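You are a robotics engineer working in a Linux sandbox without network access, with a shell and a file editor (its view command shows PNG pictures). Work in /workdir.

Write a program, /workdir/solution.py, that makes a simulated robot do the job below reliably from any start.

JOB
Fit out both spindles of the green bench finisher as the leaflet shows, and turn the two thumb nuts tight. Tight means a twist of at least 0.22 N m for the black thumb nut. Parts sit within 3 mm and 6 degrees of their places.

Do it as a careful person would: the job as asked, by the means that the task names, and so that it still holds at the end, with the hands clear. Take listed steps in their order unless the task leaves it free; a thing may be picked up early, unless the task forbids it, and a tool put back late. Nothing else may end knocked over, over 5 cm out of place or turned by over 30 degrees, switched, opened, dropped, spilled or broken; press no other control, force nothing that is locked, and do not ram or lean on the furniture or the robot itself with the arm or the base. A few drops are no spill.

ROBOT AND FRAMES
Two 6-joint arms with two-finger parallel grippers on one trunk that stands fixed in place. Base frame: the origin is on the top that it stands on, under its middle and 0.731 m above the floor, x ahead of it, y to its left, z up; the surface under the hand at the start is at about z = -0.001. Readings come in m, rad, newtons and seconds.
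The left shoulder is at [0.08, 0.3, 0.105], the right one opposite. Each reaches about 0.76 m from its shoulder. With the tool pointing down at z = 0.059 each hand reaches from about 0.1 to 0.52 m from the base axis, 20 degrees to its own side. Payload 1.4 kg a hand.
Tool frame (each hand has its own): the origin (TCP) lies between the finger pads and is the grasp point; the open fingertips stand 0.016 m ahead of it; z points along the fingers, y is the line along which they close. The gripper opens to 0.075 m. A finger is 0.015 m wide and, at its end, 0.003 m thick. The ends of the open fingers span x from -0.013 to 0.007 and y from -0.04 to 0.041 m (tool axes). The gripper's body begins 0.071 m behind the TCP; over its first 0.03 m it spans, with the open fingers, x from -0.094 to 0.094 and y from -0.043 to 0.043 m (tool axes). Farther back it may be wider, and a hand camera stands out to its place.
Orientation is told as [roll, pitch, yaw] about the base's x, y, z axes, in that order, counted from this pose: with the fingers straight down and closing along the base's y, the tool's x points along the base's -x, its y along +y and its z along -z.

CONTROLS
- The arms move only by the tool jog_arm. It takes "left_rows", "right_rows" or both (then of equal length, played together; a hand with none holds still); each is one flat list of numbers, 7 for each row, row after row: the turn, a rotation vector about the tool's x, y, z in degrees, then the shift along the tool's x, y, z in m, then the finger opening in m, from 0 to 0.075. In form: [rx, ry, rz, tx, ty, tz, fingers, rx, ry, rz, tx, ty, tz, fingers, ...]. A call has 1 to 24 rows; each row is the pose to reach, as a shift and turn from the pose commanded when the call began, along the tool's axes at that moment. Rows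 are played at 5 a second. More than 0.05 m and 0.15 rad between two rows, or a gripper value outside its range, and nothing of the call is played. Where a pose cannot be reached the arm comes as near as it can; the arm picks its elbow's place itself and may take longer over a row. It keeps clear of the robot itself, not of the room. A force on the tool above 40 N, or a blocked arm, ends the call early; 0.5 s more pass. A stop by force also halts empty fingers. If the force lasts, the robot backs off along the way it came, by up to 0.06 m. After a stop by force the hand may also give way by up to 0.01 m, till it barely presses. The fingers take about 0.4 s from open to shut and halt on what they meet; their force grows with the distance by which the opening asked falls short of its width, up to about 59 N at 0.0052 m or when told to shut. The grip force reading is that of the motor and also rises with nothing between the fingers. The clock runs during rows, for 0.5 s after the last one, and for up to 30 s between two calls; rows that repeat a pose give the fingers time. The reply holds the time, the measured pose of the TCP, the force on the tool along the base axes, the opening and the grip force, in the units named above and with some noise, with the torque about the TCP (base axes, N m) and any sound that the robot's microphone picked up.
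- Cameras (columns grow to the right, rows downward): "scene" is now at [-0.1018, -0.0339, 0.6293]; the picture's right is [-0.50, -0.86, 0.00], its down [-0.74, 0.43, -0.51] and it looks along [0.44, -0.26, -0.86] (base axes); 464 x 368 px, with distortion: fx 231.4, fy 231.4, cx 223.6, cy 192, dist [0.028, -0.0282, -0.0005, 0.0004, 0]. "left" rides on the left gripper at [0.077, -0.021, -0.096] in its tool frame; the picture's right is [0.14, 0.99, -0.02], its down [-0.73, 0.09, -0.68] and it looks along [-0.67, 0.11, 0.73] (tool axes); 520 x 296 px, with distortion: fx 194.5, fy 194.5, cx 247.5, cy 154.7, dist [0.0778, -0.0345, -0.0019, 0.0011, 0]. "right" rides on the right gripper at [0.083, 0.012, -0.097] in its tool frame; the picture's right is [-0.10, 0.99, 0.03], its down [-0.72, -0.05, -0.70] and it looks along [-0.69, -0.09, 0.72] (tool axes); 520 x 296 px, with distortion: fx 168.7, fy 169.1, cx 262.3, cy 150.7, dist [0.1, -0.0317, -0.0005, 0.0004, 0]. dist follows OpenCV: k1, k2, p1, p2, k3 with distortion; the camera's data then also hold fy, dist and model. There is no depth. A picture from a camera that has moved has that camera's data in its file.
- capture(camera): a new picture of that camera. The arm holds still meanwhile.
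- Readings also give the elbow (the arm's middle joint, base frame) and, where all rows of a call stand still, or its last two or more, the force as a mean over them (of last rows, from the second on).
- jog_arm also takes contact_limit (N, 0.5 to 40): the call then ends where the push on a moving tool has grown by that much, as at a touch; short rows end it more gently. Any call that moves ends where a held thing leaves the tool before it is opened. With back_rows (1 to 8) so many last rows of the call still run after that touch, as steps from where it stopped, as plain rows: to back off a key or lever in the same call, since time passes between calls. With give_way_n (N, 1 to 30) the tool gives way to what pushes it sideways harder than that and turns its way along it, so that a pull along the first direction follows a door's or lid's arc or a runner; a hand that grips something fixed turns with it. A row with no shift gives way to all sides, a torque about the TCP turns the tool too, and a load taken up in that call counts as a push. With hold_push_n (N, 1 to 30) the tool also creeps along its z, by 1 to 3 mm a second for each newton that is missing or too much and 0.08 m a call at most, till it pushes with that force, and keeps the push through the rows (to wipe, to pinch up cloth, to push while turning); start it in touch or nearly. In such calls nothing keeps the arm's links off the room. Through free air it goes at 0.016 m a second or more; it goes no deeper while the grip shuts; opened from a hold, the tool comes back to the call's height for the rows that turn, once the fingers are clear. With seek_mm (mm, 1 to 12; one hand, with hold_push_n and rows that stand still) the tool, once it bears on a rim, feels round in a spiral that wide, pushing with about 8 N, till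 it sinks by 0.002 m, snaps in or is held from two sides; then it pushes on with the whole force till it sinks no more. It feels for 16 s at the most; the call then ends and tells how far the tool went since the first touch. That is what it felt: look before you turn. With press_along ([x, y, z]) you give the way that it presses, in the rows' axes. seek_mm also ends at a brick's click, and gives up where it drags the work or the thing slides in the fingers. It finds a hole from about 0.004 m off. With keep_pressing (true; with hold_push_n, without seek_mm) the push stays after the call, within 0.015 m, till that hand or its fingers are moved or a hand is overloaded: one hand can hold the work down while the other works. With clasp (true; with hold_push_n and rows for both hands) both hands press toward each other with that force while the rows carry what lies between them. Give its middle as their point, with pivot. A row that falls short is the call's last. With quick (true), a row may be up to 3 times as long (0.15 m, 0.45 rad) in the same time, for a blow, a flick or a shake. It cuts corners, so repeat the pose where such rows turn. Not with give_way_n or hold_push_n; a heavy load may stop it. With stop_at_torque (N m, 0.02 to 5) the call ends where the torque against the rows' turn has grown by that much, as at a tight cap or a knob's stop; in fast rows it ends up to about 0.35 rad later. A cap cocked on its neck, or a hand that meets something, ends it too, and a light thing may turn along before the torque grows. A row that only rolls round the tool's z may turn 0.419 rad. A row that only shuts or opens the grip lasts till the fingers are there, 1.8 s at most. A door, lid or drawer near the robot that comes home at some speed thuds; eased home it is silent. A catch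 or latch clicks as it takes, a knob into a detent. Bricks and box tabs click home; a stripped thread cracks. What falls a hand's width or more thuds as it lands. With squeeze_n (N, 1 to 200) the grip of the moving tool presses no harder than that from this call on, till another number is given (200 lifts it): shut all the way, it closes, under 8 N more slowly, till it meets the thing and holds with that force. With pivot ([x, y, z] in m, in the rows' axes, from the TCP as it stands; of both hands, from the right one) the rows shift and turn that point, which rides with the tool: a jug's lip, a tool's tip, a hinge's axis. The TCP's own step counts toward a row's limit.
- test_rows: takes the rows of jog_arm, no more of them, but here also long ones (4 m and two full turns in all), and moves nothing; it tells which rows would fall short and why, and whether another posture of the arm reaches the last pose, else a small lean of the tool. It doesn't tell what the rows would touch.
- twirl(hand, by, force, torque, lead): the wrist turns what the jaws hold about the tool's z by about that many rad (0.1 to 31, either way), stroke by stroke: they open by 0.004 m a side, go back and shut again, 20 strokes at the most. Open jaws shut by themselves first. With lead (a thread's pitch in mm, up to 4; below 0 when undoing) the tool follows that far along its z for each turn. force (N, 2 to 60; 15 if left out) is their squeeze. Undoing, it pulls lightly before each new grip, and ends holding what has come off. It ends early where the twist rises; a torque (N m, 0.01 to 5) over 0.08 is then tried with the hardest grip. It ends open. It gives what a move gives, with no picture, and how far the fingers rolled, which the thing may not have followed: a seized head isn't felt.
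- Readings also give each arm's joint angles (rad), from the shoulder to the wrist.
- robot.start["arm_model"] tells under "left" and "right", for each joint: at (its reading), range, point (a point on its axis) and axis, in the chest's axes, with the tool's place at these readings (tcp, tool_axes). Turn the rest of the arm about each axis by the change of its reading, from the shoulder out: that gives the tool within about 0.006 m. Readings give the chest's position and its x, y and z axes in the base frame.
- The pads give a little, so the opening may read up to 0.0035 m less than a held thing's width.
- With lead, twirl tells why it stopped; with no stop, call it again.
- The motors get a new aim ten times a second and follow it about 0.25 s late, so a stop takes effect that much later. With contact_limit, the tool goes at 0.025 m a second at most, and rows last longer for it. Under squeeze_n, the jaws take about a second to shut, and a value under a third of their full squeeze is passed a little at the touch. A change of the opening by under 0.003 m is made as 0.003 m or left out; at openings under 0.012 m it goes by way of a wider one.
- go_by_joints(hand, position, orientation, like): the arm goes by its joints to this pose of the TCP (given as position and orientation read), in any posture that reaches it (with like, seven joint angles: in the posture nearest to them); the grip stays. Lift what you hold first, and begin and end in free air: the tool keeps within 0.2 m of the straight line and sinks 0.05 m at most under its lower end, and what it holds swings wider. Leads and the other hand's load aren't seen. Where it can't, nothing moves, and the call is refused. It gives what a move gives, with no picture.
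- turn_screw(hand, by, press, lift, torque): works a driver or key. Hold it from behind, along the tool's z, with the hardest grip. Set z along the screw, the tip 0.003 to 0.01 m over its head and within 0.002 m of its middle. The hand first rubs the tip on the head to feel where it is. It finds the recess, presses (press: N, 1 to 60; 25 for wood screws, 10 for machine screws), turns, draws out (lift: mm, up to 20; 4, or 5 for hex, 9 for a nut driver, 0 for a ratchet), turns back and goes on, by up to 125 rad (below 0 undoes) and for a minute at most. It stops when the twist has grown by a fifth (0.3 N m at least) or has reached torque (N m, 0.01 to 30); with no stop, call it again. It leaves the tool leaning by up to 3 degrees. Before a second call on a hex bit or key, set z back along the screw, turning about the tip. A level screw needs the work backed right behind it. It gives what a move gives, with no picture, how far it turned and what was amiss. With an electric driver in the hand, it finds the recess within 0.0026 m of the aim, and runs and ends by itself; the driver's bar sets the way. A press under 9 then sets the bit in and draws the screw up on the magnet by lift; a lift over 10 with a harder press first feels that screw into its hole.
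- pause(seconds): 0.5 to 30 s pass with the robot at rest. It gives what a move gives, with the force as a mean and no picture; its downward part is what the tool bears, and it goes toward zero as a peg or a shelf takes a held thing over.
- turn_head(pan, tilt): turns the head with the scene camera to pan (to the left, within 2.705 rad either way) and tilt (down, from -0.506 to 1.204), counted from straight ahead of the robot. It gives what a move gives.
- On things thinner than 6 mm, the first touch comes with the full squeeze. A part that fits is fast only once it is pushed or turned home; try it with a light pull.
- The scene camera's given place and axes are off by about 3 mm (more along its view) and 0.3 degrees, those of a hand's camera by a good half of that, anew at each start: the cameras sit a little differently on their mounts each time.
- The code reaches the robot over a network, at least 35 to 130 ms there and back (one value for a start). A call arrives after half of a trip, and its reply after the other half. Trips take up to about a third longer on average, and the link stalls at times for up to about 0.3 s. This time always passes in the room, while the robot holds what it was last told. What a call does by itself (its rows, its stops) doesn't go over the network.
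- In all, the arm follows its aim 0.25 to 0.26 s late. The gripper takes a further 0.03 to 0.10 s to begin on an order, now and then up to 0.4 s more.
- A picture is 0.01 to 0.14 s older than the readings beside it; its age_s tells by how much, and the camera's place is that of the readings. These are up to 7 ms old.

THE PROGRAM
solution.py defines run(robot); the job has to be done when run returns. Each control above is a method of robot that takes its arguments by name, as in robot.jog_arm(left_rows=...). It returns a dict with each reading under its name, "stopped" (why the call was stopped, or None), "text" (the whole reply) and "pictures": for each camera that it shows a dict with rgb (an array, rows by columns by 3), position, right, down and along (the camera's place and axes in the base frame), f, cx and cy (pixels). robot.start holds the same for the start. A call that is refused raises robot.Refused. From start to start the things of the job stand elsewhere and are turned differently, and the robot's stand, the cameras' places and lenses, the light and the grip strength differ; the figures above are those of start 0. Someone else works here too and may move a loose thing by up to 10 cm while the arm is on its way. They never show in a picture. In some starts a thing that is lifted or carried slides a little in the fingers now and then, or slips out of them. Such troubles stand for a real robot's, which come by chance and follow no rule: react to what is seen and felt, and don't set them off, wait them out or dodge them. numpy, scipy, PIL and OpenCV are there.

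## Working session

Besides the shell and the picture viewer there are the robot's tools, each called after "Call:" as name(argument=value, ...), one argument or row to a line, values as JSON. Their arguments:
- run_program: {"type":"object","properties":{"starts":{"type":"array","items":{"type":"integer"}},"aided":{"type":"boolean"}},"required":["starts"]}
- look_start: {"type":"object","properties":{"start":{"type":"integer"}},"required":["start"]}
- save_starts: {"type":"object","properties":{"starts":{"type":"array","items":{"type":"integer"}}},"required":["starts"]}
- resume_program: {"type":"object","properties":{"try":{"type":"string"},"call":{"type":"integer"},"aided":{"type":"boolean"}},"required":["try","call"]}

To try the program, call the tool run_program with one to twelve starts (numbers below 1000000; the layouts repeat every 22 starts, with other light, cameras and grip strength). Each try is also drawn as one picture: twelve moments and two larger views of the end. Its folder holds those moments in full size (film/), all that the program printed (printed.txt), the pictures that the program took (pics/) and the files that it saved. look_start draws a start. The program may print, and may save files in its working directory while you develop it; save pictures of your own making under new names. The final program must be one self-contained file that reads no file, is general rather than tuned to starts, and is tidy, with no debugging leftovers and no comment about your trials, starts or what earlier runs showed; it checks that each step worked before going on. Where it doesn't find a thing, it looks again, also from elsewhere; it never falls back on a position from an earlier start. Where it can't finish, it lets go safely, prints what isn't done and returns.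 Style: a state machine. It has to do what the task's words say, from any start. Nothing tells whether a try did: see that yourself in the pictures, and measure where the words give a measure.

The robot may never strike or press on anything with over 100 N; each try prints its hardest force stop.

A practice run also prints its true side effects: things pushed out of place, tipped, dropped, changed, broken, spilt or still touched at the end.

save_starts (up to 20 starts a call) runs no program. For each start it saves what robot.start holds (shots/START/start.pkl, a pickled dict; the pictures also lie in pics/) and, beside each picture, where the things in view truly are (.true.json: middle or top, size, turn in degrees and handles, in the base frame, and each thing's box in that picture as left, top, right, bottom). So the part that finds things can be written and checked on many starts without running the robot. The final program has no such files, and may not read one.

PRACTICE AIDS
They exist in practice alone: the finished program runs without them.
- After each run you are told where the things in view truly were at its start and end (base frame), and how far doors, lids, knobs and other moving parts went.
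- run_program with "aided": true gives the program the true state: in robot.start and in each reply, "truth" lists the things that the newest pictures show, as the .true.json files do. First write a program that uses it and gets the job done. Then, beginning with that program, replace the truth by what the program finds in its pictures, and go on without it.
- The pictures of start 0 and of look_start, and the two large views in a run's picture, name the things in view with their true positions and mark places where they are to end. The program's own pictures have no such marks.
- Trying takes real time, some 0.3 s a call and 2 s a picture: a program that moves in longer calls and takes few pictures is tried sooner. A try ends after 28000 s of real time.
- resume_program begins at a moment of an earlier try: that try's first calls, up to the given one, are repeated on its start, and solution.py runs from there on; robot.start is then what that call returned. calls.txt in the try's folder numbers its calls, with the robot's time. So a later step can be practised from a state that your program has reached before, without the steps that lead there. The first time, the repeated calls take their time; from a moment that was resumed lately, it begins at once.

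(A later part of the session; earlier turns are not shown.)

```bash
cd /workdir && cat src/b_parts.py
```

```text
def trace(view, points, normals, tangents, reach):
    """Where the sharpest edge lies along each normal, and how clearly it runs along the tangent (0 to 1)."""
    steps = np.linspace(-reach, reach, 17)
    colours = view.sample(points[:, None] + normals[:, None] * steps[:, None])
    slope = norm(ndimage.gaussian_filter1d(colours, 1.2, axis=1, order=1, mode="nearest"), axis=2)
    rows, peak = np.arange(len(points)), slope[:, 1:-1].argmax(axis=1) + 1
    before, at, after = (slope[rows, peak + k] for k in (-1, 0, 1))
    offset = steps[peak] + reach / 8 * np.clip(0.5 * (after - before) / np.maximum(2 * at - before - after, 1e-6), -1, 1)
    edge, step = points + normals * offset[:, None], 0.7 * view.grain(points[0])
    near = view.sample(edge + step * np.array([normals, -normals, tangents, -tangents]))
    across, along = np.sum((near[::2] - near[1::2]) ** 2, axis=2)
    noise = 0.08 * (near.mean(axis=(0, 2)) + 20)
    return offset, view.shows(edge) * np.maximum(across - along, 0) / (across + along + noise ** 2)


def fit_outline(view, points, normals, rounds=(2.5, 1.5)):
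    """The level shift that lays an outline on the picture's edges, and how well each point then fits."""
    shift, grain = np.zeros(3), view.grain(points[0])
    terms = np.column_stack([normals[:, :2], np.ones(len(points))])
    for reach in rounds:
        offset, distinct = trace(view, points + shift, normals, np.cross(UP, normals), reach * max(grain, 0.0012))
        step = np.zeros(3)
        for width in (2.0, 1.0, 0.6, 0.4, 0.4):
            weight = distinct / (1 + ((terms @ step - offset) / (width * grain)) ** 2)
            step = np.linalg.solve(terms.T * weight @ terms + np.diag([0.1, 0.1, 2.0]), terms.T * weight @ offset)
        shift[:2] += step[:2]
    step[2] = np.clip(step[2], -0.4 * grain, 0.4 * grain)
    return shift, distinct * np.exp(-((terms @ step - offset) / (0.4 * grain + 0.0005)) ** 2)


def fit_rings(view, centre, radii, rounds=(2.5, 1.5)):
    """The middle of concentric level circles near `centre`, and how well each circle shows."""
    normals = np.tile(spokes(40), (len(radii), 1))
    points = centre + normals * np.repeat(radii, 40)[:, None]
    shift, fit = fit_outline(view, points, normals, rounds)
    shown = view.shows(points + shift).reshape(-1, 40).sum(axis=1)
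    return centre + shift, fit.reshape(-1, 40).sum(axis=1) / np.maximum(shown, 20)


def tone(colours):
    """Colours as brightness, red against green, and yellow against blue, on a log scale."""
    return np.log(colours + 12.0) @ np.array([[1 / 3, 1, 0.5], [1 / 3, -1, 0.5], [1 / 3, 0, -1]], np.float32)


# ---------------------------------------------------------------- the parts

# Sizes in m, before the common scale of the set. `face` is the radius of the top face that shows round the
# hole, `grip` the radius and `wall` the height of what the fingers can hold. The tones of the top face and of
# the side (or the bristles) are counted from the tone of the table round the part, each as (lowest, highest).
Kind = namedtuple("Kind", "name radius height hole face grip wall top side")
WOOD = ((-0.05, 0.2, 0.35), (0.45, 0.42, 0.68))
RUBBER = ((-0.65, 0.02, 0.02), (-0.1, 0.12, 0.18))
FLANGE = Kind("flange", 0.019, 0.010, 0.0062, 0.019, 0.019, 0.010,
              ((-0.12, 0.0, 0.02), (0.55, 0.12, 0.2)), ((-0.5, -0.02, 0.0), (0.3, 0.1, 0.15)))
SPACER = Kind("spacer", 0.0125, 0.015, 0.0062, 0.0125, 0.0125, 0.015,
              ((-0.4, -0.45, -0.8), (0.3, -0.08, -0.27)), ((-1.4, -0.6, -0.9), (0.1, -0.05, -0.15)))
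RED_DRUM = Kind("red drum", 0.026, 0.032, 0.0062, 0.025, 0.026, 0.032, RUBBER, ((-1.4, 0.25, 0.1), (-0.1, 0.9, 0.6)))
YELLOW_DRUM = Kind("yellow drum", 0.021, 0.028, 0.0062, 0.0195, 0.021, 0.028, RUBBER, ((-0.9, 0.1, 0.4), (0.3, 0.35, 1.4)))
BRASS_DISC = Kind("brass disc", 0.0215, 0.016, 0.0062, 0.0215, 0.0215, 0.016,
                  ((-0.7, 0.05, 0.6), (0.5, 0.4, 1.7)), ((-1.2, 0.12, 0.6), (0.3, 0.38, 1.7)))
BLACK_BRUSH = Kind("black brush", 0.040, 0.036, 0.0062, 0.018, 0.018, 0.013, WOOD, ((-1.6, 0.0, -0.02), (-0.5, 0.13, 0.12)))
BROWN_BRUSH = Kind("brown brush", 0.040, 0.036, 0.0062, 0.018, 0.018, 0.013, WOOD, ((-1.2, 0.25, 0.3), (-0.3, 0.47, 0.55)))
MOP = Kind("mop", 0.027, 0.020, 0.0062, 0.027, 0.027, 0.020,
           ((0.4, 0.02, 0.0), (1.1, 0.11, 0.16)), ((-0.3, 0.0, 0.0), (1.0, 0.11, 0.2)))
NUT = Kind("thumb nut", 0.017, 0.018, 0.005, 0.017, 0.017, 0.018,
           ((-1.0, 0.0, -0.03), (-0.2, 0.11, 0.1)), ((-1.7, -0.06, -0.06), (-0.45, 0.07, 0.08)))
KINDS = (FLANGE, SPACER, RED_DRUM, YELLOW_DRUM, BRASS_DISC, BLACK_BRUSH, BROWN_BRUSH, MOP, NUT)
SOFT = (RED_DRUM, YELLOW_DRUM, MOP)

# The leaflet's steps: a part and its spindle (0 is the left one, for sanding; 1 the right one, for polishing).
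SIDES = ("left", "right")
STEPS = ((FLANGE, 0), (FLANGE, 1), (BLACK_BRUSH, 1), (RED_DRUM, 0), (MOP, 1), (SPACER, 0), (SPACER, 1),
         (YELLOW_DRUM, 0), (BROWN_BRUSH, 1), (SPACER, 0), (BRASS_DISC, 0), (FLANGE, 0), (FLANGE, 1),
         (NUT, 0), (NUT, 1))


def tone_at(view, points):
    """The middle tone at those points that a view shows, counted from the table's."""
    shown = view.shows(points)
    return np.median(tone(view.sample(points[shown])), axis=0) - view.table_tone if shown.sum() > 2 else np.full(3, np.nan)


def tone_misfit(seen, bounds):
    return np.nansum(((seen - np.clip(seen, *bounds)) / [0.25, 0.1, 0.15]) ** 2)


def face_tone(view, top, kind, scale):
    return tone_at(view, top + spokes(32) * (kind.hole + kind.face) / 2 * scale)


def tone_match(view, top, kind, scale):
    """How well the colours round `top` suit a kind of part, from 0 to 1."""
    ways = spokes(32)
    around = tone_at(view, top + (ways * (kind.radius + 0.012) - UP * kind.height / 2) * scale)
    light = np.clip(np.nan_to_num(around), -0.6, 0.3) * [1, 0, 0]
    misfit = tone_misfit(face_tone(view, top, kind, scale) - light, kind.top)
    if kind.grip < kind.radius:
        misfit += tone_misfit(tone_at(view, top + (ways * 0.77 * kind.radius - UP * kind.wall) * scale) - light, kind.side)
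    else:
        rim = top + ways[np.argsort(ways @ (top - view.position))[:10]] * (kind.radius - 0.0008) * scale
        sight = view.position - rim[0]
        wall_pixels = kind.height * (sight @ unit(rim[0] - top)) / sight[2] / view.grain(top)
        wall = [tone_at(view, rim - UP * share * kind.height * scale) - light for share in (0.0, 0.4)]
        misfit += np.clip(wall_pixels / 4, 0.05, 1) * min(12, *(tone_misfit(seen, kind.side) for seen in wall))
    return np.exp(-0.5 * misfit)


def ring_finder(view, grid, usable):
    """A function that scores, for a radius, how well a ring of edges runs round each point of a level grid."""
    cell = norm(grid[1, 0] - grid[0, 0])
    flat = cv2.GaussianBlur(np.log(view.sample(grid) + 15), (0, 0), 0.8)
    across, along = cv2.Sobel(flat, -1, 1, 0) / 8, cv2.Sobel(flat, -1, 0, 1) / 8
    a, b, c = (across * across).mean(axis=2), (along * along).mean(axis=2), (across * along).mean(axis=2)
    straight, slanted = (usable * field / (a + b + 0.02 ** 2) for field in (a - b, 2 * c))

    def ring(radius):
        radius = radius / cell
        y, x = np.mgrid[-int(radius + 3):int(radius + 4), -int(radius + 3):int(radius + 4)]
        weight = np.exp(-0.5 * ((np.hypot(x, y) - radius) / 0.7) ** 2)
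        kernel = weight / weight.sum() * np.exp(2j * np.arctan2(y, x))
        return cv2.filter2D(straight, -1, kernel.real.copy()) + cv2.filter2D(slanted, -1, kernel.imag.copy())

    return ring


def ring_candidates(view, grid, usable, scale):
    """Places on a level grid that have two concentric rings of edges round them."""
    ring = ring_finder(view, grid, usable)
    hole = np.maximum(ring(0.0048 * scale), ring(0.0063 * scale))
    rim = np.max([ring(radius * scale) for radius in np.arange(0.0125, 0.03, 0.0015)], axis=0)
    score = np.maximum(hole, 0) * rim * usable
    return grid[(score == ndimage.maximum_filter(score, 13)) & (score > 0.12)]


def find_close(view, top, kind, scale, reach, rises):
    """Finds a part's top face near `top` in a close view, at one of some levels; returns its middle and a score."""
    steps = np.arange(-1, 1, 0.0006 / (kind.face * scale + reach + 0.003)) * (kind.face * scale + reach + 0.003)
    grid = top + lattice(steps, steps, [0.0])
    ring, near = ring_finder(view, grid, view.shows(grid)), norm(grid - top, axis=2) < reach
    best = (top, -1.0)
    for rise in rises:
        zoom = scale * (view.position[2] - top[2]) / (view.position[2] - top[2] - rise)
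        score = near * (0.35 * ring(kind.hole * zoom) + 0.65 * ring(kind.face * zoom)) - 5 * abs(rise)
        if score.max() > best[1]:
            i, j = np.unravel_index(score.argmax(), score.shape)
            weight = np.maximum(score[i - 1:i + 2, j - 1:j + 2] - 0.7 * score.max(), 1e-9)
            best = view.slide(np.tensordot(weight, grid[i - 1:i + 2, j - 1:j + 2]) / weight.sum(), top[2] + rise), score.max()
    return best


def judge(view, point, table, scale):
    """For each kind of part that may lie on the line of sight through `point`: its score and its top's middle."""
    verdicts = {}
    for kind in KINDS:
        top = view.slide(point, table + kind.height * scale)
        if tone_match(view, top, kind, scale) > 0.05:
            top, (hole, face) = fit_rings(view, top, np.array([kind.hole, kind.face]) * scale)
            verdicts[kind] = (hole ** 0.35 * face ** 0.65 * tone_match(view, top, kind, scale), top)
    return verdicts
```

```bash
cd /workdir && cat src/c_bench.py
```

```text
# ---------------------------------------------------------------- the bench

# The finisher in its own frame, before the common scale.
BODY = np.array([0.110, 0.256, 0.050])
SCREWS = lattice([-0.043, 0.043], [-0.1175, 0.1175], [0.051]).reshape(-1, 3)
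SPINDLES = np.array([[0.0, 0.072, 0.0], [0.0, -0.072, 0.0]])
COLLAR, TIP, SHAFT_RADIUS = 0.058, 0.200, 0.0053
LEAFLET_LEAN, LEAFLET_LENGTH = 0.48, 0.30
CLUTTER_HEIGHT = 0.045
CELL = 0.002
PLAN = lattice(np.arange(-0.02, 0.72, CELL), np.arange(-0.84, 0.44, CELL), [0.0])

# A mark's point `local` lies in the plane through the camera that has this `normal`, in the camera's axes.
Sighting = namedtuple("Sighting", "view local normal spread")


class Mark:
    """Something on the table whose place is fitted to its sightings."""

    def __init__(self, place, yaw=0.0):
        self.pose = np.array([place[0], place[1], yaw])
        self.sightings = []

    def sight(self, view, local, point, across=None, pixels=0.3):
        """Notes that the mark's point `local` shows at `point`; with `across`, in that direction only."""
        ray = unit((point - view.position) @ view.axes)
        first = unit(np.cross(ray, [0, 1, 0])) if across is None else across @ view.axes
        spread = np.hypot(pixels / view.focal[0], 0.0004 / norm(point - view.position))
        for normal in [first, np.cross(ray, first)] if across is None else [first]:
            self.sightings.append(Sighting(view, local, normal, spread))


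class Part(Mark):
    def __init__(self, place):
        super().__init__(place)
        self.ballots, self.votes = [], dict.fromkeys(KINDS, 0.0)
        self.misses = 0
        self.present = True

    def vote(self, ballots):
        """Counts ballots (kind, place, weight). Those from different sides agree only on a kind of the right height."""
        self.ballots += ballots
        for kind in KINDS:
            own = np.array([[*place[:2], weight] for voted, place, weight in self.ballots if voted == kind]).reshape(-1, 3)
            agreement = 1 / (1 + (norm(own[:, None, :2] - own[:, :2], axis=2) / 0.005) ** 2)
            self.votes[kind] = np.max(agreement @ own[:, 2], initial=0.0)

    @property
    def kind(self):
        return max(KINDS, key=self.votes.get)

    @property
    def belief(self):
        return self.votes[self.kind] * 0.5 ** self.misses


class Bench:
    """All that is known of the table and the things on it, and of the errors of the arms and cameras."""

    def __init__(self, rigs):
        self.rigs = rigs
        self.table, self.scale = -0.005, 1.0
        self.views, self.parts = [], []
        self.finisher = self.leaflet = self.rack = self.clutter = None
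        self.stacks = ([], [])

    # -------- where things are

    def locate(self, mark, local):
        return np.array([*mark.pose[:2], self.table]) + self.scale * local @ rot(2, mark.pose[2]).T

    def top(self, part):
        return self.locate(part, UP * part.kind.height)

    def spindle(self, side, height=TIP):
        return self.locate(self.finisher, SPINDLES[side] + UP * height)

    def seat(self, side):
        """Where the next part comes to rest on a spindle."""
        return self.spindle(side, COLLAR + sum(kind.height for kind in self.stacks[side]))

    def loose(self, kind=None, belief=0.6):
        """The parts that lie on the table, the surest first."""
        found = [p for p in self.parts if p.present and p.belief >= belief and kind in (None, p.kind)]
        return sorted(found, key=lambda part: -part.belief)

    def body(self):
        return Box(self.locate(self.finisher, UP * BODY / 2), rot(2, self.finisher.pose[2]), BODY * self.scale / 2)

    def shape(self, kind, top):
        return [Post(top, kind.grip * self.scale)] + (
            [Post(top - UP * kind.wall * self.scale, kind.radius * self.scale)] if kind.grip < kind.radius else [])

    def stack(self, side, kinds=None):
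        """The parts on a spindle, as obstacles."""
        kinds = kinds or self.stacks[side]
        tops = COLLAR + np.cumsum([kind.height for kind in kinds])
        return [post for kind, top in zip(kinds, tops) for post in self.shape(kind, self.spindle(side, top))]

    def bounds(self):
        """The wall behind the leaflet, and the back of the next work place on the left."""
        axes = rot(2, self.finisher.pose[2])
        return [Box(self.leaflet.middle + axes @ middle, axes, np.ones(3)) for middle in ([1.12, 0, 0], [0.88, 1.48, 0])]

    # -------- fitting

    def adjust(self, rounds=4):
        """Fits the errors of the rigs, the table's height, the scale and all places to the sightings."""
        marks = [mark for mark in [self.finisher] + self.parts if mark.sightings]
        sightings = [sighting for mark in marks for sighting in mark.sightings]
        if not sightings:
            return
        names = list(self.rigs)
        views = sorted(dict.fromkeys(s.view for s in sightings), key=lambda view: names.index(view.camera))
        states = {name: np.array([view.state for view in views if view.camera == name]) for name in names}
        rigs = {name: rig for name, rig in self.rigs.items() if len(states[name])}
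        of_view = np.array([views.index(s.view) for s in sightings])
        of_mark = np.repeat(np.arange(len(marks)), [len(mark.sightings) for mark in marks])
        local = np.array([UP * marks[m].kind.height if s.local is None else s.local for m, s in zip(of_mark, sightings)])
        normal = np.array([s.normal / s.spread for s in sightings])
        spread = np.concatenate([[0.004, 0.04]] + [rig.SPREAD.ravel() for rig in rigs.values()])
        ends = np.cumsum([2] + [rig.SPREAD.size for rig in rigs.values()])

        def misfit(values, poses):
            cameras = [rig.camera(states[name], values[:, a:b].reshape((-1, 1) + rig.SPREAD.shape))
                       for (name, rig), a, b in zip(rigs.items(), ends, ends[1:])]
            position, axes = (np.concatenate(column, axis=1)[:, of_view] for column in zip(*cameras))
            points = poses[..., of_mark, :] * [1, 1, 0] + UP * (values[:, None, :1] - 0.005)
            points = points + (1 + values[:, None, 1:2]) * apply(rot(2, poses[..., of_mark, 2]), local)
            return np.sum(unit(points - position) * apply(axes, normal), axis=-1)

        values = np.concatenate([[self.table + 0.005, self.scale - 1]] + [rig.errors.ravel() for rig in rigs.values()])
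        poses, count = np.array([mark.pose for mark in marks]), len(values)
        for tolerance in np.geomspace(rounds ** 2 / 3, 2.0, rounds):
            tried = misfit(values + 1e-6 * np.eye(count + 1, count, -1), poses)
            slopes = np.zeros((len(sightings), count + poses.size))
            slopes[:, :count] = (tried[1:] - tried[0]).T / 1e-6
            for k, moved in enumerate(misfit(values[None], poses + 1e-6 * np.eye(3)[:, None])):
                slopes[np.arange(len(sightings)), count + 3 * of_mark + k] = (moved - tried[0]) / 1e-6
            weighted = slopes.T / (1 + (tried[0] / tolerance) ** 2)
            stiffness = np.concatenate([spread ** -2, np.full(poses.size, 0.05 ** -2)])
            pull = stiffness * np.concatenate([values, np.zeros(poses.size)])
            step = np.linalg.solve(weighted @ slopes + np.diag(stiffness), weighted @ tried[0] + pull)
            values, poses = values - step[:count], poses - step[count:].reshape(-1, 3)
        self.table, self.scale = values[0] - 0.005, values[1] + 1
        for rig, a, b in zip(rigs.values(), ends, ends[1:]):
            rig.errors = values[a:b].reshape(rig.SPREAD.shape)
        for mark, pose in zip(marks, poses):
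            mark.pose = pose
        for view in self.views:
            self.place(view)

    def place(self, view):
        rig = self.rigs[view.camera]
        view.position, view.axes = rig.camera(view.state, rig.errors)

    # -------- reading pictures

    def mask(self, view):
        """Marks what hides the table in a view, and notes the table's tone there."""
        for box in [self.body()] + ([self.leaflet] if self.leaflet else []):
            view.cover(box.cloud())
        for side in (0, 1):
            for post in self.stack(side) + [Post(self.spindle(side), SHAFT_RADIUS)]:
                view.cover(np.linspace(self.spindle(side, COLLAR), post.top, 8)[:, None] + spokes(16) * post.radius)
        self.note_table_tone(view)

    def note_table_tone(self, view):
        points = PLAN[::5, ::5].reshape(-1, 3) + UP * self.table
        points = points[(points[:, 0] > 0.1) & (points[:, 1] > -0.6) & (points[:, 1] < 0.2)]
        points = points[view.shows(points) & (unit(view.position - points)[:, 2] > 0.35)]
        view.table_tone = np.median(tone(view.sample(points) if len(points) > 20 else view.rgb.reshape(-1, 3)), axis=0)

    def detect(self, view):
        """The verdicts on everything in a view that looks like a part lying on the table."""
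        grid = lattice(np.arange(-0.02, 0.72, 0.0015), np.arange(-0.78, 0.34, 0.0015), [self.table + 0.018])
        usable = view.shows(grid) & (unit(view.position - grid)[..., 2] > 0.45)
        if usable.sum() < 500:
            return []
        window = ndimage.find_objects(usable.astype(int))[0]
        found = [judge(view, point, self.table, self.scale)
                 for point in ring_candidates(view, grid[window], usable[window], self.scale)]
        kept = []
        for verdicts in sorted(filter(None, found), key=lambda v: -max(score for score, _ in v.values())):
            kind = max(verdicts, key=lambda k: verdicts[k][0])
            score, top = verdicts[kind]
            if score > 0.33 and all(norm((top - other)[:2]) > 0.8 * (kind.radius + k.radius) for k, other, _ in kept):
                kept.append((kind, top, verdicts))
        return kept

    def absorb(self, view, doubt=0.012):
        """Takes in a view whose camera may be off by `doubt` on the table: updates the parts and all errors."""
        clear = view.free.copy()
        if view not in self.views:
            self.views.append(view)
        if doubt > 0.02:
            self.mask(view)
            for part, top, _ in self.match(view, doubt):
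                if part:
                    part.sight(view, None, top)
            self.adjust(8)
            self.forget(view)
            view.free = clear.copy()
        self.sight_finisher(view)
        self.mask(view)
        seen = []
        for part, top, verdicts in self.match(view, min(doubt, 0.012)):
            if part is None:
                part = Part(top)
                self.parts.append(part)
            sharpness = min(2.0, 0.004 / view.grain(top))
            part.vote([(kind, place, max(score - 0.25, 0) * sharpness) for kind, (score, place) in verdicts.items()])
            score, top = verdicts.get(part.kind, (0.3, top))
            part.sight(view, None, top, pixels=0.18 / max(score, 0.1))
            part.misses = 0
            seen.append(part)
        for part in self.loose(belief=0):
            if part not in seen and self.in_plain_view(view, part):
                part.misses += 1
                part.present = part.belief > 0.05
        view.free = clear
        self.adjust()
        self.merge_doubles()
        return seen

    def merge_doubles(self):
        parts = self.loose(belief=0)
        for k, part in enumerate(parts):
            for surer in parts[:k]:
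                if part.present and surer.present and norm(part.pose[:2] - surer.pose[:2]) < 0.018:
                    surer.vote(part.ballots)
                    surer.sightings += part.sightings
                    surer.misses = min(surer.misses, part.misses)
                    part.present, part.sightings = False, []

    def forget(self, view):
        for mark in [self.finisher] + self.parts:
            mark.sightings = [sighting for sighting in mark.sightings if sighting.view is not view]

    def in_plain_view(self, view, part):
        top = self.top(part)
        return (view.camera != "scene" and unit(view.position - top)[2] > 0.65
                and view.shows(top + spokes(12) * part.kind.face * [[[0.3]], [[1.2]]]).all())

    def match(self, view, doubt):
        """Pairs what a view shows with the known parts, allowing for one common shift."""
        found, known = self.detect(view), self.loose(belief=0)
        if not found or not known:
            return [(None, top, verdicts) for _, top, verdicts in found]
        tops = [self.top(part) for part in known]
        shifts = np.array([[view.slide(top, other[2]) - other for other in tops] for _, top, _ in found])
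        alike = np.array([[part.kind in verdicts or part.belief < 1 for part in known] for _, _, verdicts in found])
        near = np.vstack([shifts[alike & (norm(shifts, axis=2) < doubt)], np.zeros(3)])
        support = np.exp(-(norm(near[:, None] - near, axis=2) / (0.25 * doubt)) ** 2).sum(axis=1)
        gaps = np.where(alike, norm(shifts - near[support.argmax()], axis=2), 1.0)
        return [(known[row.argmin()] if row.min() < 0.006 + 0.2 * doubt else None, top, verdicts)
                for row, (_, top, verdicts) in zip(gaps, found)]

    def sight_finisher(self, view):
        """Notes where a view shows the finisher's four screws."""
        steps = np.arange(-14, 15) * 0.0008
        for local in SCREWS:
            grid = self.locate(self.finisher, local + lattice(steps, steps, [0.0]))
            if view.shows(grid).all() and unit(view.position - grid[14, 14])[2] > 0.5:
                pale = np.log(view.sample(grid) @ [0.5, 0, 0.5] + 12)
                soft = ndimage.gaussian_filter(pale, 2.0)
                around = [ndimage.shift(soft, 8 * way[:2], order=1, mode="nearest") for way in spokes(8)]
                spot = (soft - np.max(around, axis=0))[7:-7, 7:-7]
                if spot.max() > 0.08:
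                    i, j = np.unravel_index(spot.argmax(), spot.shape)
                    window = np.s_[i + 2:i + 13, j + 2:j + 13]
                    weight = np.maximum(soft[window] - soft[i + 7, j + 7] + 0.6 * spot.max(), 0)
                    self.finisher.sight(view, local, np.tensordot(weight, grid[window]) / weight.sum())

    def find_finisher(self):
        """Fits the finisher's outline to the green in the views; tells whether it is there."""
        area = PLAN[90:310, 60:470]
        for view in self.views:
            self.note_table_tone(view)
        levels = [self.mosaic(area + UP * (self.table + z)) @ [0, -0.75, 0.5] for z in (0.008, BODY[2])]
        green = np.clip(ndimage.grey_closing(np.minimum(*levels), 7) / 0.04 - 2.2, -1, 1).astype(np.float32)
        offsets = lattice(*[np.arange(-80, 81) * CELL] * 2, [0.0])
        best = (0.0,)
        for yaw, scale in lattice(np.arange(-0.3, 0.301, 0.015), np.arange(0.92, 1.09, 0.02)).reshape(-1, 2):
            outline = np.clip(0.5 - Box(0, rot(2, yaw), BODY * scale / 2).distance(offsets) / CELL, 0, 1)
            fit = cv2.filter2D(green, -1, outline)
            if fit.max() > max(best[0], 0.3 * outline.sum()):
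                best = fit.max(), Mark(area.reshape(-1, 3)[fit.argmax()], yaw), scale
        if best[0]:
            _, self.finisher, self.scale = best
        return best[0] > 0

    def mosaic(self, grid):
        """The tones on a level grid, counted from the table's, as most views agree on them."""
        layers = [np.where((view.shows(grid) & (unit(view.position - grid)[..., 2] > 0.5))[..., None],
                           tone(view.sample(grid)) - view.table_tone, np.inf) for view in self.views]
        layers = np.sort(layers, axis=0)
        middle = np.take_along_axis(layers, np.maximum(np.isfinite(layers).sum(axis=0)[None] - 1, 0) // 2, axis=0)[0]
        return np.where(np.isfinite(middle), middle, 0.0)

    def find_edge(self, heading, reaches, span, contrast):
        """The straight edge on the table, seen from the finisher toward `heading`, with the greatest contrast."""
        best = (-np.inf,)
        for yaw in self.finisher.pose[2] + heading + np.arange(-0.12, 0.121, 0.015):
            grid = self.locate(self.finisher, 0 * UP) + lattice(reaches, span, [0.0]) @ rot(2, yaw).T
            tones = self.mosaic(grid)
            step = contrast((tones[3:] + tones[2:-1] - tones[1:-2] - tones[:-3]) / 2).mean(axis=1)
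            if step.max() > best[0]:
                best = step.max(), grid[step.argmax() + 1:step.argmax() + 3].mean(axis=(0, 1)), rot(2, yaw)
        return best[1:]

    def find_surroundings(self):
        """Finds the leaflet behind the finisher, the rack beyond the table's right edge and the clutter."""
        foot, axes = self.find_edge(0, np.arange(0.085, 0.19, CELL), np.arange(-0.14, 0.141, 0.01),
                                    lambda step: np.clip(step[..., 0], -0.5, 0.5))
        span = np.arange(-0.32, 0.321, 0.004)
        strips = self.mosaic(foot + lattice([-0.008, -0.005, 0.004, 0.006], span, [0.0]) @ axes.T)[..., 0]
        paper = np.cumsum(np.clip(strips[2:].mean(axis=0) - strips[:2].mean(axis=0), 0, 0.4) - 0.2)
        ends = span[[paper[:len(span) // 2].argmin(), len(span) // 2 + paper[len(span) // 2:].argmax()]]
        half = np.array([0.004, np.ptp(ends) / 2 + 0.002, LEAFLET_LENGTH / 2])
        axes = axes @ rot(1, LEAFLET_LEAN)
        self.leaflet = Box(foot + axes @ [half[0], ends.mean() + 0.002, half[2]], axes, half)

        edge, axes = self.find_edge(-np.pi / 2, np.arange(0.30, 0.42, CELL), np.arange(-0.3, 0.2, 0.015),
                                    lambda step: np.clip(step[..., 1] + step[..., 2], -0.4, 0.4))
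        self.rack = Box(edge + axes[:, 0] * 0.515, axes, np.array([0.5, 2.0, 2.0]))

        grid = PLAN[::2, ::2] + UP * (self.table + 0.012)
        tones = self.mosaic(grid)
        odd = (tones[..., 1] + tones[..., 2] > 0.25) | (tones[..., 0] < -0.8)
        odd &= (grid - self.locate(self.finisher, 0 * UP)) @ self.body().axes[:, 1] > 0.2
        odd &= (grid - self.leaflet.middle) @ self.leaflet.axes[:, 1] > half[1] + 0.02 - (grid[..., 0] < foot[0] - 0.03)
        for part in self.loose():
            odd &= Post(self.top(part) + UP, part.kind.radius * self.scale).distance(grid) > 0.006
        odd = ndimage.binary_opening(ndimage.binary_closing(odd), iterations=3)
        self.clutter = Clutter(ndimage.distance_transform_edt(~odd) * 2 * CELL - CELL, self.table + CLUTTER_HEIGHT)

    def review(self):
        """Reads all pictures again, now that the cameras' errors and the scale are known."""
        self.parts = [part for part in self.parts if part.present]
        for part in self.parts:
            earlier, part.ballots = part.ballots, []
            part.vote([(kind, place, 0.1 * weight) for kind, place, weight in earlier])
        for view in self.views:
            self.forget(view)
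            self.absorb(view)


class Clutter(namedtuple("Clutter", "aside top")):
    """Other things on the table, as a map of the level distance from them."""

    def distance(self, points):
        cell = np.rint((points[..., :2] - PLAN[0, 0, :2]) / (2 * CELL)).astype(int)
        cell = np.clip(cell, 0, np.array(self.aside.shape) - 1)
        return np.maximum(self.aside[cell[..., 0], cell[..., 1]], points[..., 2] - self.top)
```

```bash
cd /workdir && cat dev/harness.py dev/full.py dev/sub.py dev/lib.py; cat dev/t24.py; cat dev/x4.py; ls dev runs | head -120
```

```text
import pickle, time, os, sys, copyreg, traceback
np.set_printoptions(precision=1, suppress=True, linewidth=200)
cv2.setNumThreads(1)
def kind_named(n): return [k for k in KINDS if k.name==n][0]
class _P(pickle.Pickler):
    def persistent_id(s,o):
        if isinstance(o,Rec): return ('robot',)
        if isinstance(o,Kind): return ('kind',o.name)
        if isinstance(o,type) and globals().get(o.__name__) is o and o.__name__!='Rotation': return ('cls',o.__name__)
class _U(pickle.Unpickler):
    robot=None
    def persistent_load(s,p): return s.robot if p[0]=='robot' else kind_named(p[1]) if p[0]=='kind' else globals()[p[1]]
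def restore(path,robot=None):
    u=_U(open(path,'rb'));u.robot=robot;return u.load()
class Rec:
    def __init__(s, robot):
        s.r=robot; s.start=robot.start; s.Refused=robot.Refused; s.log=[('start',{},robot.start,'')]; s.tag=''; s.n=0; s.seen=[]
    def __getattr__(s,n):
        f=getattr(s.r,n)
        def g(**k):
            r=f(**k); s.n+=1; r['_fn']=[x.name for x in traceback.extract_stack()[-6:-1]]
            s.log.append((n,k,r,s.tag)); return r
        return g
    def save(s):
        pickle.dump(s.log,open('log.pkl','wb'))
    def mark(s,job,name):
        _P(open(f'job{s.n}.pkl','wb')).dump(job); print('== checkpoint',name,s.n)
def overlay(job,v,centre,rings,text,half=45,zoom=4):
    c=np.clip(v.project(centre).round().astype(int),half,np.array(v.rgb.shape[1::-1])-half)-half
    im=cv2.resize(v.rgb[c[1]:c[1]+2*half,c[0]:c[0]+2*half],None,fx=zoom,fy=zoom,interpolation=cv2.INTER_CUBIC)
    for (p,r),col in zip(rings,[(255,0,0),(0,255,0),(0,128,255),(255,255,0)]*3):
        for u in v.project(p+spokes(12)*r): cv2.circle(im,tuple(((u-c+.5)*zoom).astype(int).tolist()),1,col,-1)
    cv2.putText(im,str(text),(2,11),0,.4,(255,255,0),1);job.robot.seen.append(im)
def save_seen(robot,cols=4):
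    ims=robot.seen
    if not ims: return
    h=max(i.shape[0] for i in ims);w=max(i.shape[1] for i in ims);o=np.zeros((-(-len(ims)//cols)*h,cols*w,3),np.uint8)
    for k,i in enumerate(ims): o[k//cols*h:k//cols*h+i.shape[0],k%cols*w:k%cols*w+i.shape[1]]=i
    cv2.imwrite('seen.png',o[...,::-1])
def drive(robot,path=None,first='prepare',extra=None,stop=None,quiet=True):
    robot=Rec(robot);out=sys.stdout;sys.stdout=open('out.txt','w') if quiet else out
    try:
        if path: job=restore('/workdir/runs/%s/job%d.pkl'%path,robot);robot.n=path[1]
        else: job=Job(robot)
        import types;fresh=Job(types.SimpleNamespace(start=pickle.load(open('/workdir/shots/0/start.pkl','rb'))))
        for a,b in((job,fresh),(job.bench,fresh.bench),(job.arm,fresh.arm),(job.arms['left'],fresh.arms['left'])):
            for k,v in vars(b).items(): vars(a).setdefault(k,v)
        state=getattr(job,first) if first else None
        while state:
            robot.tag=state.__name__
            try: state=state()
            except (Trouble,robot.Refused) as t:
                print('TROUBLE',robot.n,end=' ');state=job.react(state,t);SUM.append(f'!{robot.n} {robot.tag}: {str(t)[:90]}')
                if job.troubles>8: raise
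            if state is None or state.__name__=='choose': _P(open(f'job{robot.n}.pkl','wb')).dump(job);print('@',robot.n,end=' ')
            if stop and stop(job): break
        if extra: extra(job,robot)
    except Exception: traceback.print_exc(file=sys.stdout);SUM.append(traceback.format_exc()[-300:]);_P(open(f'job{robot.n}.pkl','wb')).dump(job);print('@',robot.n)
    finally: sys.stdout.flush();sys.stdout=out;print('left',len(job.steps_left),job.slack_nut,*SUM,sep='; ');robot.save();save_seen(robot,6);_P(open('kept.pkl','wb')).dump(KEPT)
KEPT=[]
def keep(*a):
    import copy;KEPT.append([copy.copy(x) for x in a])
def TRUE(job,kind=None,side=None):
    r=job.robot.log[-1][2];p=job.arm.pose()[0]
    T=[t for t in r.get('truth',[]) if norm(np.array(t['centre'])-p)<.06 and kind.name.split()[-1] in t['name']]
    if not T: return ''
    t=min(T,key=lambda t:norm(np.array(t['centre'])-p));return (np.array(t['centre'])*1e3).round().astype(int).tolist(),t['tilt'],t['yaw']
SUM=[]
def DEBUG(*a): print(*[round(float(x),2) if isinstance(x,(float,np.floating)) else x for x in a if x is not None])
def run(robot): drive(robot)
def sub(f,a,b):
    f='/workdir/src/'+{'a':'a_geometry','b':'b_parts','c':'c_bench','d':'d_arm','e':'e_job'}[f]+'.py'
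    s=open(f).read(); assert s.count(a)==1,(f,a,s.count(a)); open(f,'w').write(s.replace(a,b))
def between(f,a,b,new):
    f='/workdir/src/'+{'a':'a_geometry','b':'b_parts','c':'c_bench','d':'d_arm','e':'e_job'}[f]+'.py'
    s=open(f).read(); i=s.index(a); j=s.index(b,i+1) if b else len(s); open(f,'w').write(s[:i]+new+s[j:])
import os;os.environ['OMP_NUM_THREADS']=os.environ['OPENBLAS_NUM_THREADS']='1'
import glob
for _f in sorted(glob.glob('/workdir/src/*.py'))+['/workdir/dev/data.py','/workdir/dev/harness.py']: exec(compile(open(_f).read(),_f,'exec'))
exec(open('/workdir/dev/sheet.py').read().split("if __name__")[0])
cv2.setNumThreads(1)
__name__='x';exec(open('dev/t11.py').read());exec(open('dev/t13.py').read())
job=revive('runs/020_start21/job35.pkl');B,S=job.bench,job.strategist
for s in range(int(sys.argv[1]),22,2):
    B.parts=[]
    for t in truth(s):
        if t['name'] in NAMES:
            p=Part(t['centre']);p.vote([([k for k in KINDS if NAMES[t['name']] in k.name][0],t['centre'],2.)]);B.parts.append(p)
    for p in B.parts:
        d=norm(p.pose[:2]-job.arm.chain.base[:2])
        if d<.15:
            g=S.plan_fetch([p],[s for k,s in STEPS if k==p.kind][0])
            DEBUG(s,p.kind.name,round(d*1e3),'' if g.part is p else '-> '+g.part.kind.name,g.arm.hand,g.lean,'room',g.room*1e3,g.lean is not None and g.arm.chain.polar(S.grasp_path(g,B.top(g.part),0.))[3])
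def run(robot):
    job=Job(robot);rng=np.random.default_rng(0);out=[]
    for arm in job.arms.values():
        arm.lift(0.25);arm.follow(np.linspace(arm.q, arm.rest, 10))
    arm=job.arm;C=arm.chain
    while len(out)<450:
        az,h,hd,le=rng.uniform([-1.7,.005,-2.8,-.65],[1.7,.2,2.8,.9]);h=h*rng.choice([.4,1]);op=rng.choice([.04,.075])
        if rng.random()<.5: le=rng.uniform(-.6,-.35)
        q=C.posture([[az,r,h,hd,le,0] for r in np.arange(.32,.03,-.016)])
        ok=C.slack(q)>.01
        if not ok[:5].all(): continue
        q=q[:np.argmin(np.r_[ok,0])][:19];mid=C.posture([az,.36,.3,0,.6,0])
        Q=np.vstack([np.linspace(arm.aim,mid,3)[1:],np.linspace(mid,q[0],5)[1:-1],q])
        (o,A),(p,R)=C.forward(arm.aim),C.forward(Q)
        rows=np.column_stack([np.degrees(rotvec(A.T@R)),(p-o)@A,np.full(len(Q),op)])
        try: r=robot.test_rows(right_rows=rows.ravel().tolist());out.append((Q,op,r['text']))
        except robot.Refused as e: print(e);out.append((Q,op,'refused'))
    pickle.dump((robot.start,out),open('self.pkl','wb'))
    for o in out[:3]: print(o[2][:300])
dev:
a.py
b.py
bench12.pkl
bench13.pkl
bench14.pkl
bench18.pkl
bench21.pkl
bench33.pkl
bencht4.pkl
bencht5.pkl
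c.py
cal.pkl
cal.py
cam.py
data.py
e1.py
e2.py
e3.py
fin.pkl
fit.py
fit2.py
full.py
harness.py
kin.py
lib.py
obs.pkl
pnp.py
rec.py
ring0.py
sheet.py
simple.py
sub.py
t.py
t1.py
t10.py
t11.py
t12.py
t13.py
t14.py
t15.py
t16.py
t17.py
t18.py
t19.py
t2.py
t20.py
t21.py
t22.py
t23.py
t24.py
t25.py
t3.py
t4.py
t5.py
t6.py
t7.py
t8.py
t9.py
tr.py
x1.py
x2.py
x3.py
x4.py

runs:
003_start11
004_start11
005_start11
006_start11
007_start0
007_start21
007_start4
008_start10
008_start12
008_start13
008_start14
008_start18
008_start21
008_start33
008_start4
008_start5
009_start13
010_start13
011_start13
012_start13
013_start13
014_start13
015_start13
016_start13
017_start13
018_start13
019_start13
020_start10
020_start12
020_start14
020_start15
020_start17
020_start18
020_start21
020_start3
020_start4
020_start9
021_start0
021_start12
021_start21
021_start3
022_start0
023_start0
023_start1
023_start10
023_start14
023_start17
023_start4
023_start6
023_start8
```

```bash
cd /workdir && cat dev/t21.py; echo ----; cat dev/t22.py; echo ----; cat dev/t23.py; echo ----; cat dev/t13.py; echo ---; cat dev/t17.py; echo; cat dev/t11.py | head -30; cat dev/data.py | head -40; tail -25 runs/023_start1/out.txt | cut -c1-220; tail -25 runs/023_start6/out.txt | cut -c1-220
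```

```text
exec(open('dev/lib.py').read())
import re,types,collections
start,out=pickle.load(open('runs/022_start0/self.pkl','rb'))
job=Job(types.SimpleNamespace(start=start));arm=job.arm;C=arm.chain;P=job.planner
E=[];OK=[];why=collections.Counter()
for Q,op,t in out:
    m=re.search(r'\(row (\d+): (.*?); short by ([\d.]+)',t)
    if not m: why[t[:30]]+=1;OK+=[(Q[-1],op)]*(t!='refused');continue
    n=int(m[1])-1;why[m[2],n>5]+=1
    if n>5 and 'meet' in m[2]:
        s=min(float(m[3])/.016,1);E.append((Q[n]*(1-s)+Q[n-1]*s,op,m[2]))
if __name__=='__main__':
  print(why);np.set_printoptions(precision=2)
  rows=[]
  for q,op,w in E:
    S=P.hand_spheres(arm,op,None);p,R=C.forward(q);H=p+S[:,:3]@R.T;L=P.link_spheres(arm,q)
    a=Post(C.base+UP*.04,.052).distance(H)-S[:,3];b=norm(H[:,None]-L[:5],axis=-1).min(-1)-.04-S[:,3];c=np.minimum(Post(UP*.12,.058).distance(H),Post(UP*.75,.035).distance(H))-S[:,3]
    d=Box(C.base*[1,1,0],np.eye(3),np.array([.043,.112,.018])).distance(H)-S[:,3]
    k=np.argmin([x.min() for x in(a,b,c,d)]);x=(a,b,c,d)[k]
    rows.append([x.min()*1e3,k,*S[x.argmin(),:3]*1e3,*C.polar(q),op*1e3,q[2]])
  rows=np.array(sorted(rows));print(len(rows));print(rows[::len(rows)//22]);print(rows[-8:])
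----
__name__='x';exec(open('dev/t21.py').read())
np.set_printoptions(precision=2)
Q=np.array([e[0] for e in E]);op=np.array([e[1] for e in E]);pol=np.array([C.polar(q) for q in Q]);k=pol[:,1]<.24;Q,op,pol=Q[k],op[k],pol[k]
L=pickle.load(open('runs/021_start0/log.pkl','rb'));Q[0]=C.inverse(*read_pose(L[170][2],'right'))
S=P.hand_spheres(arm,.075,None);p,R=C.forward(Q);H=p[:,None]+S[...,:3]@R.transpose(0,2,1);sk=C.skeleton(Q)[0]
cam=np.zeros(len(S));cam[-15]=1
def parts(x):
    r=S[...,3]+cam*x[0];B=C.base*[1,1,0]
    u=unit(sk[:,1]-sk[:,0])[:,None];d=H-sk[:,:1];t=np.clip((d*u).sum(-1),0,.26);b=norm(d-t[...,None]*u,axis=-1)-x[1]-r
    c=Box(B+[x[6],0,0],np.eye(3),x[2:5]).distance(H)-x[5]-r
    return np.array([b,c])
f=lambda x:parts(x).min((0,2))*1e3
for x0 in ([0,.044,.01,.08,.05,.024,0],[0,.044,.04,.11,.07,.0,0]):
  s=least_squares(f,x0,loss='soft_l1',f_scale=2,x_scale=.01);r=f(s.x)
  print(s.x*1e3,np.percentile(r,[0,2,10,50,90,98,100]),r[0])
X=parts(s.x)
for i in np.r_[np.argsort(r)[:4],np.argsort(r)[-5:]]: k,j=np.unravel_index(X[:,i].argmin(),X[:,i].shape);print('  ',round(r[i],1),k,S[j,:3]*1e3,pol[i,:5],op[i])
----
__name__='x';exec(open('dev/t21.py').read())
np.set_printoptions(precision=0)
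Q=np.array([e[0] for e in E]);op=np.array([e[1] for e in E]);pol=np.array([C.polar(q) for q in Q]);k=pol[:,1]<.24;Q,op,pol=Q[k],op[k],pol[k]
p,R=C.forward(Q);sk=C.skeleton(Q)[0];B=C.base*[1,1,0];u=unit(sk[:,1]-sk[:,0])[:,None]
def parts(x):
    s=x[:16].reshape(4,4);s=np.vstack([s,(s[0]+s[1])/2,(s[1]+s[2])/2,(s[0]+s[2])/2]);S=np.vstack([s,s*[1,-1,1,1],x[16:20]]);H=p[:,None]+S[:,:3]@R.transpose(0,2,1);y=x[20:]
    a=Post(B+[y[0],0,y[1]],0).distance(H)-.05
    d=H-sk[:,:1];t=np.clip((d*u).sum(-1),0,.26);b=norm(d-t[...,None]*u,axis=-1)-y[2]
    c=Box(B,np.eye(3),y[3:6]).distance(H)-y[6]
    return np.array([a,b,c])-S[:,3]
f=lambda x:parts(x).min((0,2))*1e3
x0=np.array([0,.04,.005,.02, 0,.05,-.06,.03, -.08,.05,-.06,.03, -.044,0,-.12,.04, .09,.012,-.105,.015, 0,.12,.035,.02,.11,.02,.03]);rng=np.random.default_rng(0);best=None
for i in range(40):
    s=least_squares(f,(x0 if best is None or i<12 else best.x)+rng.normal(0,.008,len(x0)),loss='soft_l1',f_scale=1,x_scale=.01,max_nfev=60)
    if best is None or s.cost<best.cost: best=s
r=f(best.x);print(best.x[:20].reshape(5,4)*1e3,best.x[20:]*1e3,np.percentile(r,[0,2,10,50,90,98,100]),[r[op==o].mean() for o in(.04,.075)])
X=parts(best.x);print(collections.Counter([tuple(map(int,np.unravel_index(X[:,i].argmin(),X[:,i].shape))) for i in range(len(r))]))
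----
exec(open('dev/lib.py').read())
def revive(path):
    old=restore(path);import types
    job=Job(types.SimpleNamespace(start=pickle.load(open('shots/0/start.pkl','rb'))))
    for h in job.arms: vars(job.arms[h]).update(vars(old.arms[h]))
    vars(job.bench).update(vars(old.bench));return job
if __name__=='__main__':
  for st in sys.argv[1:]:
    job=revive(f'runs/020_start{st}/job35.pkl');B,S=job.bench,job.strategist;t0=time.time()
    print(st,'hemmed',[(p.kind.name,(p.pose[:2]*1e3).round().tolist()) for p in S.hemmed_in()],round(time.time()-t0,1))
    for p in B.loose():
        t0=time.time();g=S.plan_fetch([p],[s for k,s in STEPS if k==p.kind][0])
        if g.lean is None or g.lean>-.3:
            t1=time.time();f=S.free_spot(g.arm,g.part.kind,g.lean)
            DEBUG('  ',p.kind.name,p.pose[:2]*1e3,'' if g.part is p else '-> '+g.part.kind.name,g.arm.hand,g.lean,'slant'*int(g.way[2]<1),'room',g.room*1e3,'t',t1-t0,'spot',f.part.pose[:2]*1e3,time.time()-t1)
---
exec(open('dev/lib.py').read())
run=sys.argv[1];a,b=map(int,sys.argv[2:4])
L=pickle.load(open(f'runs/{run}/log.pkl','rb'));C={h:Chain(L[0][2],h) for h in('right','left')};off=int(sys.argv[4]) if len(sys.argv)>4 else 0
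cmd={h:read_pose(L[0][2],h) for h in C}
for n,(f,k,r,tag) in enumerate(L):
    n+=off
    h='left' if 'left_rows' in k or k.get('hand')=='left' else 'right'
    if f=='jog_arm':
        rows=np.array(k[h+'_rows']).reshape(-1,7);p,R=cmd[h];cmd[h]=(p+R@rows[-1,3:6],R@Rotation.from_rotvec(rows[-1,:3],degrees=True).as_matrix())
        if r['stopped']: cmd[h]=read_pose(r,h)
    if f=='go_by_joints': cmd[h]=(np.array(k['position']),euler(np.array(k['orientation']))@DOWN)
    if a<=n<=b:
        if h+'_position' not in r: print(n,f);continue
        q=C[h].inverse(*read_pose(r,h));t=r['text'].split('clock')[0].replace('\n',' ')
        print(n,'/'.join(r['_fn'][1:-2]),len(rows),'p',(np.array(r[h+'_position'])*1e3).round().astype(int),'q',(q*100).round().astype(int),'lag',((C[h].inverse(*cmd[h])-q)*1e3).round().astype(int),'F',np.round(r[h+'_ft_force']).astype(int),'w',round(r[h+'_width']*1e3,1),t[:int(os.environ.get('W',200))] if len(t)>40 else '')

exec(open('dev/lib.py').read())
def truth(s):
    D={}
    for f in glob.glob(f'shots/{s}/pics/*.true.json'):
        T=json.load(open(f));T=T if isinstance(T,list) else T.get('things',T)
        for t in T: D[t['name'],tuple(t['centre'])]=t
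    return list(D.values())
if __name__=='__main__':
  for s in [k+j for k in range(22) for j in (0,22) if k+j<40 and (j==0 or k in(4,8))]:
    st=pickle.load(open(f'shots/{s}/start.pkl','rb'));R,Lf=Chain(st,'right').base,Chain(st,'left').base
    T=truth(s);o=[]
    for t in T:
        c=np.array(t['centre']);d=norm((c-R)[:2])
        if t['name'] in NAMES and (d>.53 or d<.12): o.append('%s(%.3f,%.3f) %.3f/%.2f'%(NAMES[t['name']],c[0],c[1],d,norm((c-Lf)[:2])))
    lf=[(t['centre'][:2],t['size'][0],t['yaw']) for t in T if 'leaflet' in t['name']]
    print(s,sum(t['name'] in NAMES for t in T),lf,'; '.join(o))
  print(R*1e3)
import pickle,sys,json,time
from scipy.optimize import least_squares
from scipy import ndimage
np.set_printoptions(precision=1,suppress=True,linewidth=200)
NAMES={'steel flange':'flange','red sanding drum':'red drum','blue spacer':'spacer','yellow sanding drum':'yellow drum','brass burnishing disc':'brass disc','black round brush':'black brush','brown round brush':'brown brush','white felt mop':'mop','black thumb nut':'nut'}
NOM={'flange':(38,10),'red drum':(52,32),'spacer':(25,15),'yellow drum':(42,28),'brass disc':(43,16),'black brush':(80,36),'brown brush':(80,36),'mop':(54,20),'nut':(34,18)}
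RUNS=[f'runs/008_start{i}' for i in (21,4,13,14,33,18,12,5)]
def load(run):
    L=pickle.load(open(run+'/log.pkl','rb'));T={}
    for n,k,r,tag in L:
        for t in r.get('truth',[]):
            if t['name'] in NAMES: T[(NAMES[t['name']],)+tuple(t['centre'][:2])]=t
    if not T: return L,[],1,0
    s=sum(t['size'][0] for t in T.values())/sum(NOM[k[0]][0] for k in T)*1e3
    z0=np.mean([[t['centre'][2]-NOM[k[0]][1]*s/2e3,t['foot_top_z'][1]-NOM[k[0]][1]*s/1e3] for k,t in T.items()])
    return L,[(k[0],np.array([k[1],k[2],z0+NOM[k[0]][1]*s/1e3])) for k in T],s,z0
  spot 0.75 [-0.6  0.1  0. ]
TROUBLE 427 Trouble in pick: the right arm was short of its aim
@ 428 plan flange [ 130.7 -367. ] right -0.0 -7.3
TROUBLE 430 Trouble in pick: the right arm was short of its aim
@ 431 plan flange [ 130.7 -367. ] right -0.25 -15.58
TROUBLE 431 Trouble in choose: the flange is out of reach
@ 431 @ 437 plan flange [ 130.3 -365.2] right -0.0 -7.58
TROUBLE 440 Trouble in pick: the right arm was short of its aim
Traceback (most recent call last):
  File "solution.py", line 1793, in drive
    try: state=state()
               ~~~~~^^
  File "solution.py", line 1453, in pick
    self.planner.travel(arm, at(APPROACH[-1]), min(WIDE, grasp.opening + 2 * max(grasp.room, 0)))
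    ~~~~~~~~~~~~~~~~~~~^^^^^^^^^^^^^^^^^^^^^^^^^^^^^^^^^^^^^^^^^^^^^^^^^^^^^^^^^^^^^^^^^^^^^^^^^^
  File "solution.py", line 1103, in travel
    arm.follow(self.route(arm, goal, opening), opening)
    ~~~~~~~~~~^^^^^^^^^^^^^^^^^^^^^^^^^^^^^^^^^^^^^^^^^
  File "solution.py", line 930, in follow
    self.command(self.leading([*path, path[-1]]), opening)
    ~~~~~~~~~~~~^^^^^^^^^^^^^^^^^^^^^^^^^^^^^^^^^^^^^^^^^^
  File "solution.py", line 927, in command
    raise Trouble(f"the {self.hand} arm was {stopped}")
<run_path>.Trouble: the right arm was short of its aim
@ 440
@ 395 @ 400 plan brass disc [ 145.2 -313.5] right -0.25 -4.37
  spot 0.8 [-0.3  0.8 -0. ]
TROUBLE 403 Trouble in pick: the right arm was short of its aim
TROUBLE 405 Trouble in recover: the right arm was short of its aim
@ 406 plan brass disc [ 145.  -314.4] right -0.25 -4.64
TROUBLE 407 Trouble in pick: the right arm was short of its aim
@ 408 plan brass disc [ 145.  -314.4] right 0.05 -8.14
TROUBLE 409 Trouble in pick: the right arm was short of its aim
Traceback (most recent call last):
  File "solution.py", line 1793, in drive
    try: state=state()
               ~~~~~^^
  File "solution.py", line 1453, in pick
    self.planner.travel(arm, at(APPROACH[-1]), min(WIDE, grasp.opening + 2 * max(grasp.room, 0)))
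    ~~~~~~~~~~~~~~~~~~~^^^^^^^^^^^^^^^^^^^^^^^^^^^^^^^^^^^^^^^^^^^^^^^^^^^^^^^^^^^^^^^^^^^^^^^^^^
  File "solution.py", line 1103, in travel
    arm.follow(self.route(arm, goal, opening), opening)
    ~~~~~~~~~~^^^^^^^^^^^^^^^^^^^^^^^^^^^^^^^^^^^^^^^^^
  File "solution.py", line 930, in follow
    self.command(self.leading([*path, path[-1]]), opening)
    ~~~~~~~~~~~~^^^^^^^^^^^^^^^^^^^^^^^^^^^^^^^^^^^^^^^^^^
  File "solution.py", line 927, in command
    raise Trouble(f"the {self.hand} arm was {stopped}")
<run_path>.Trouble: the right arm was short of its aim
@ 409
```

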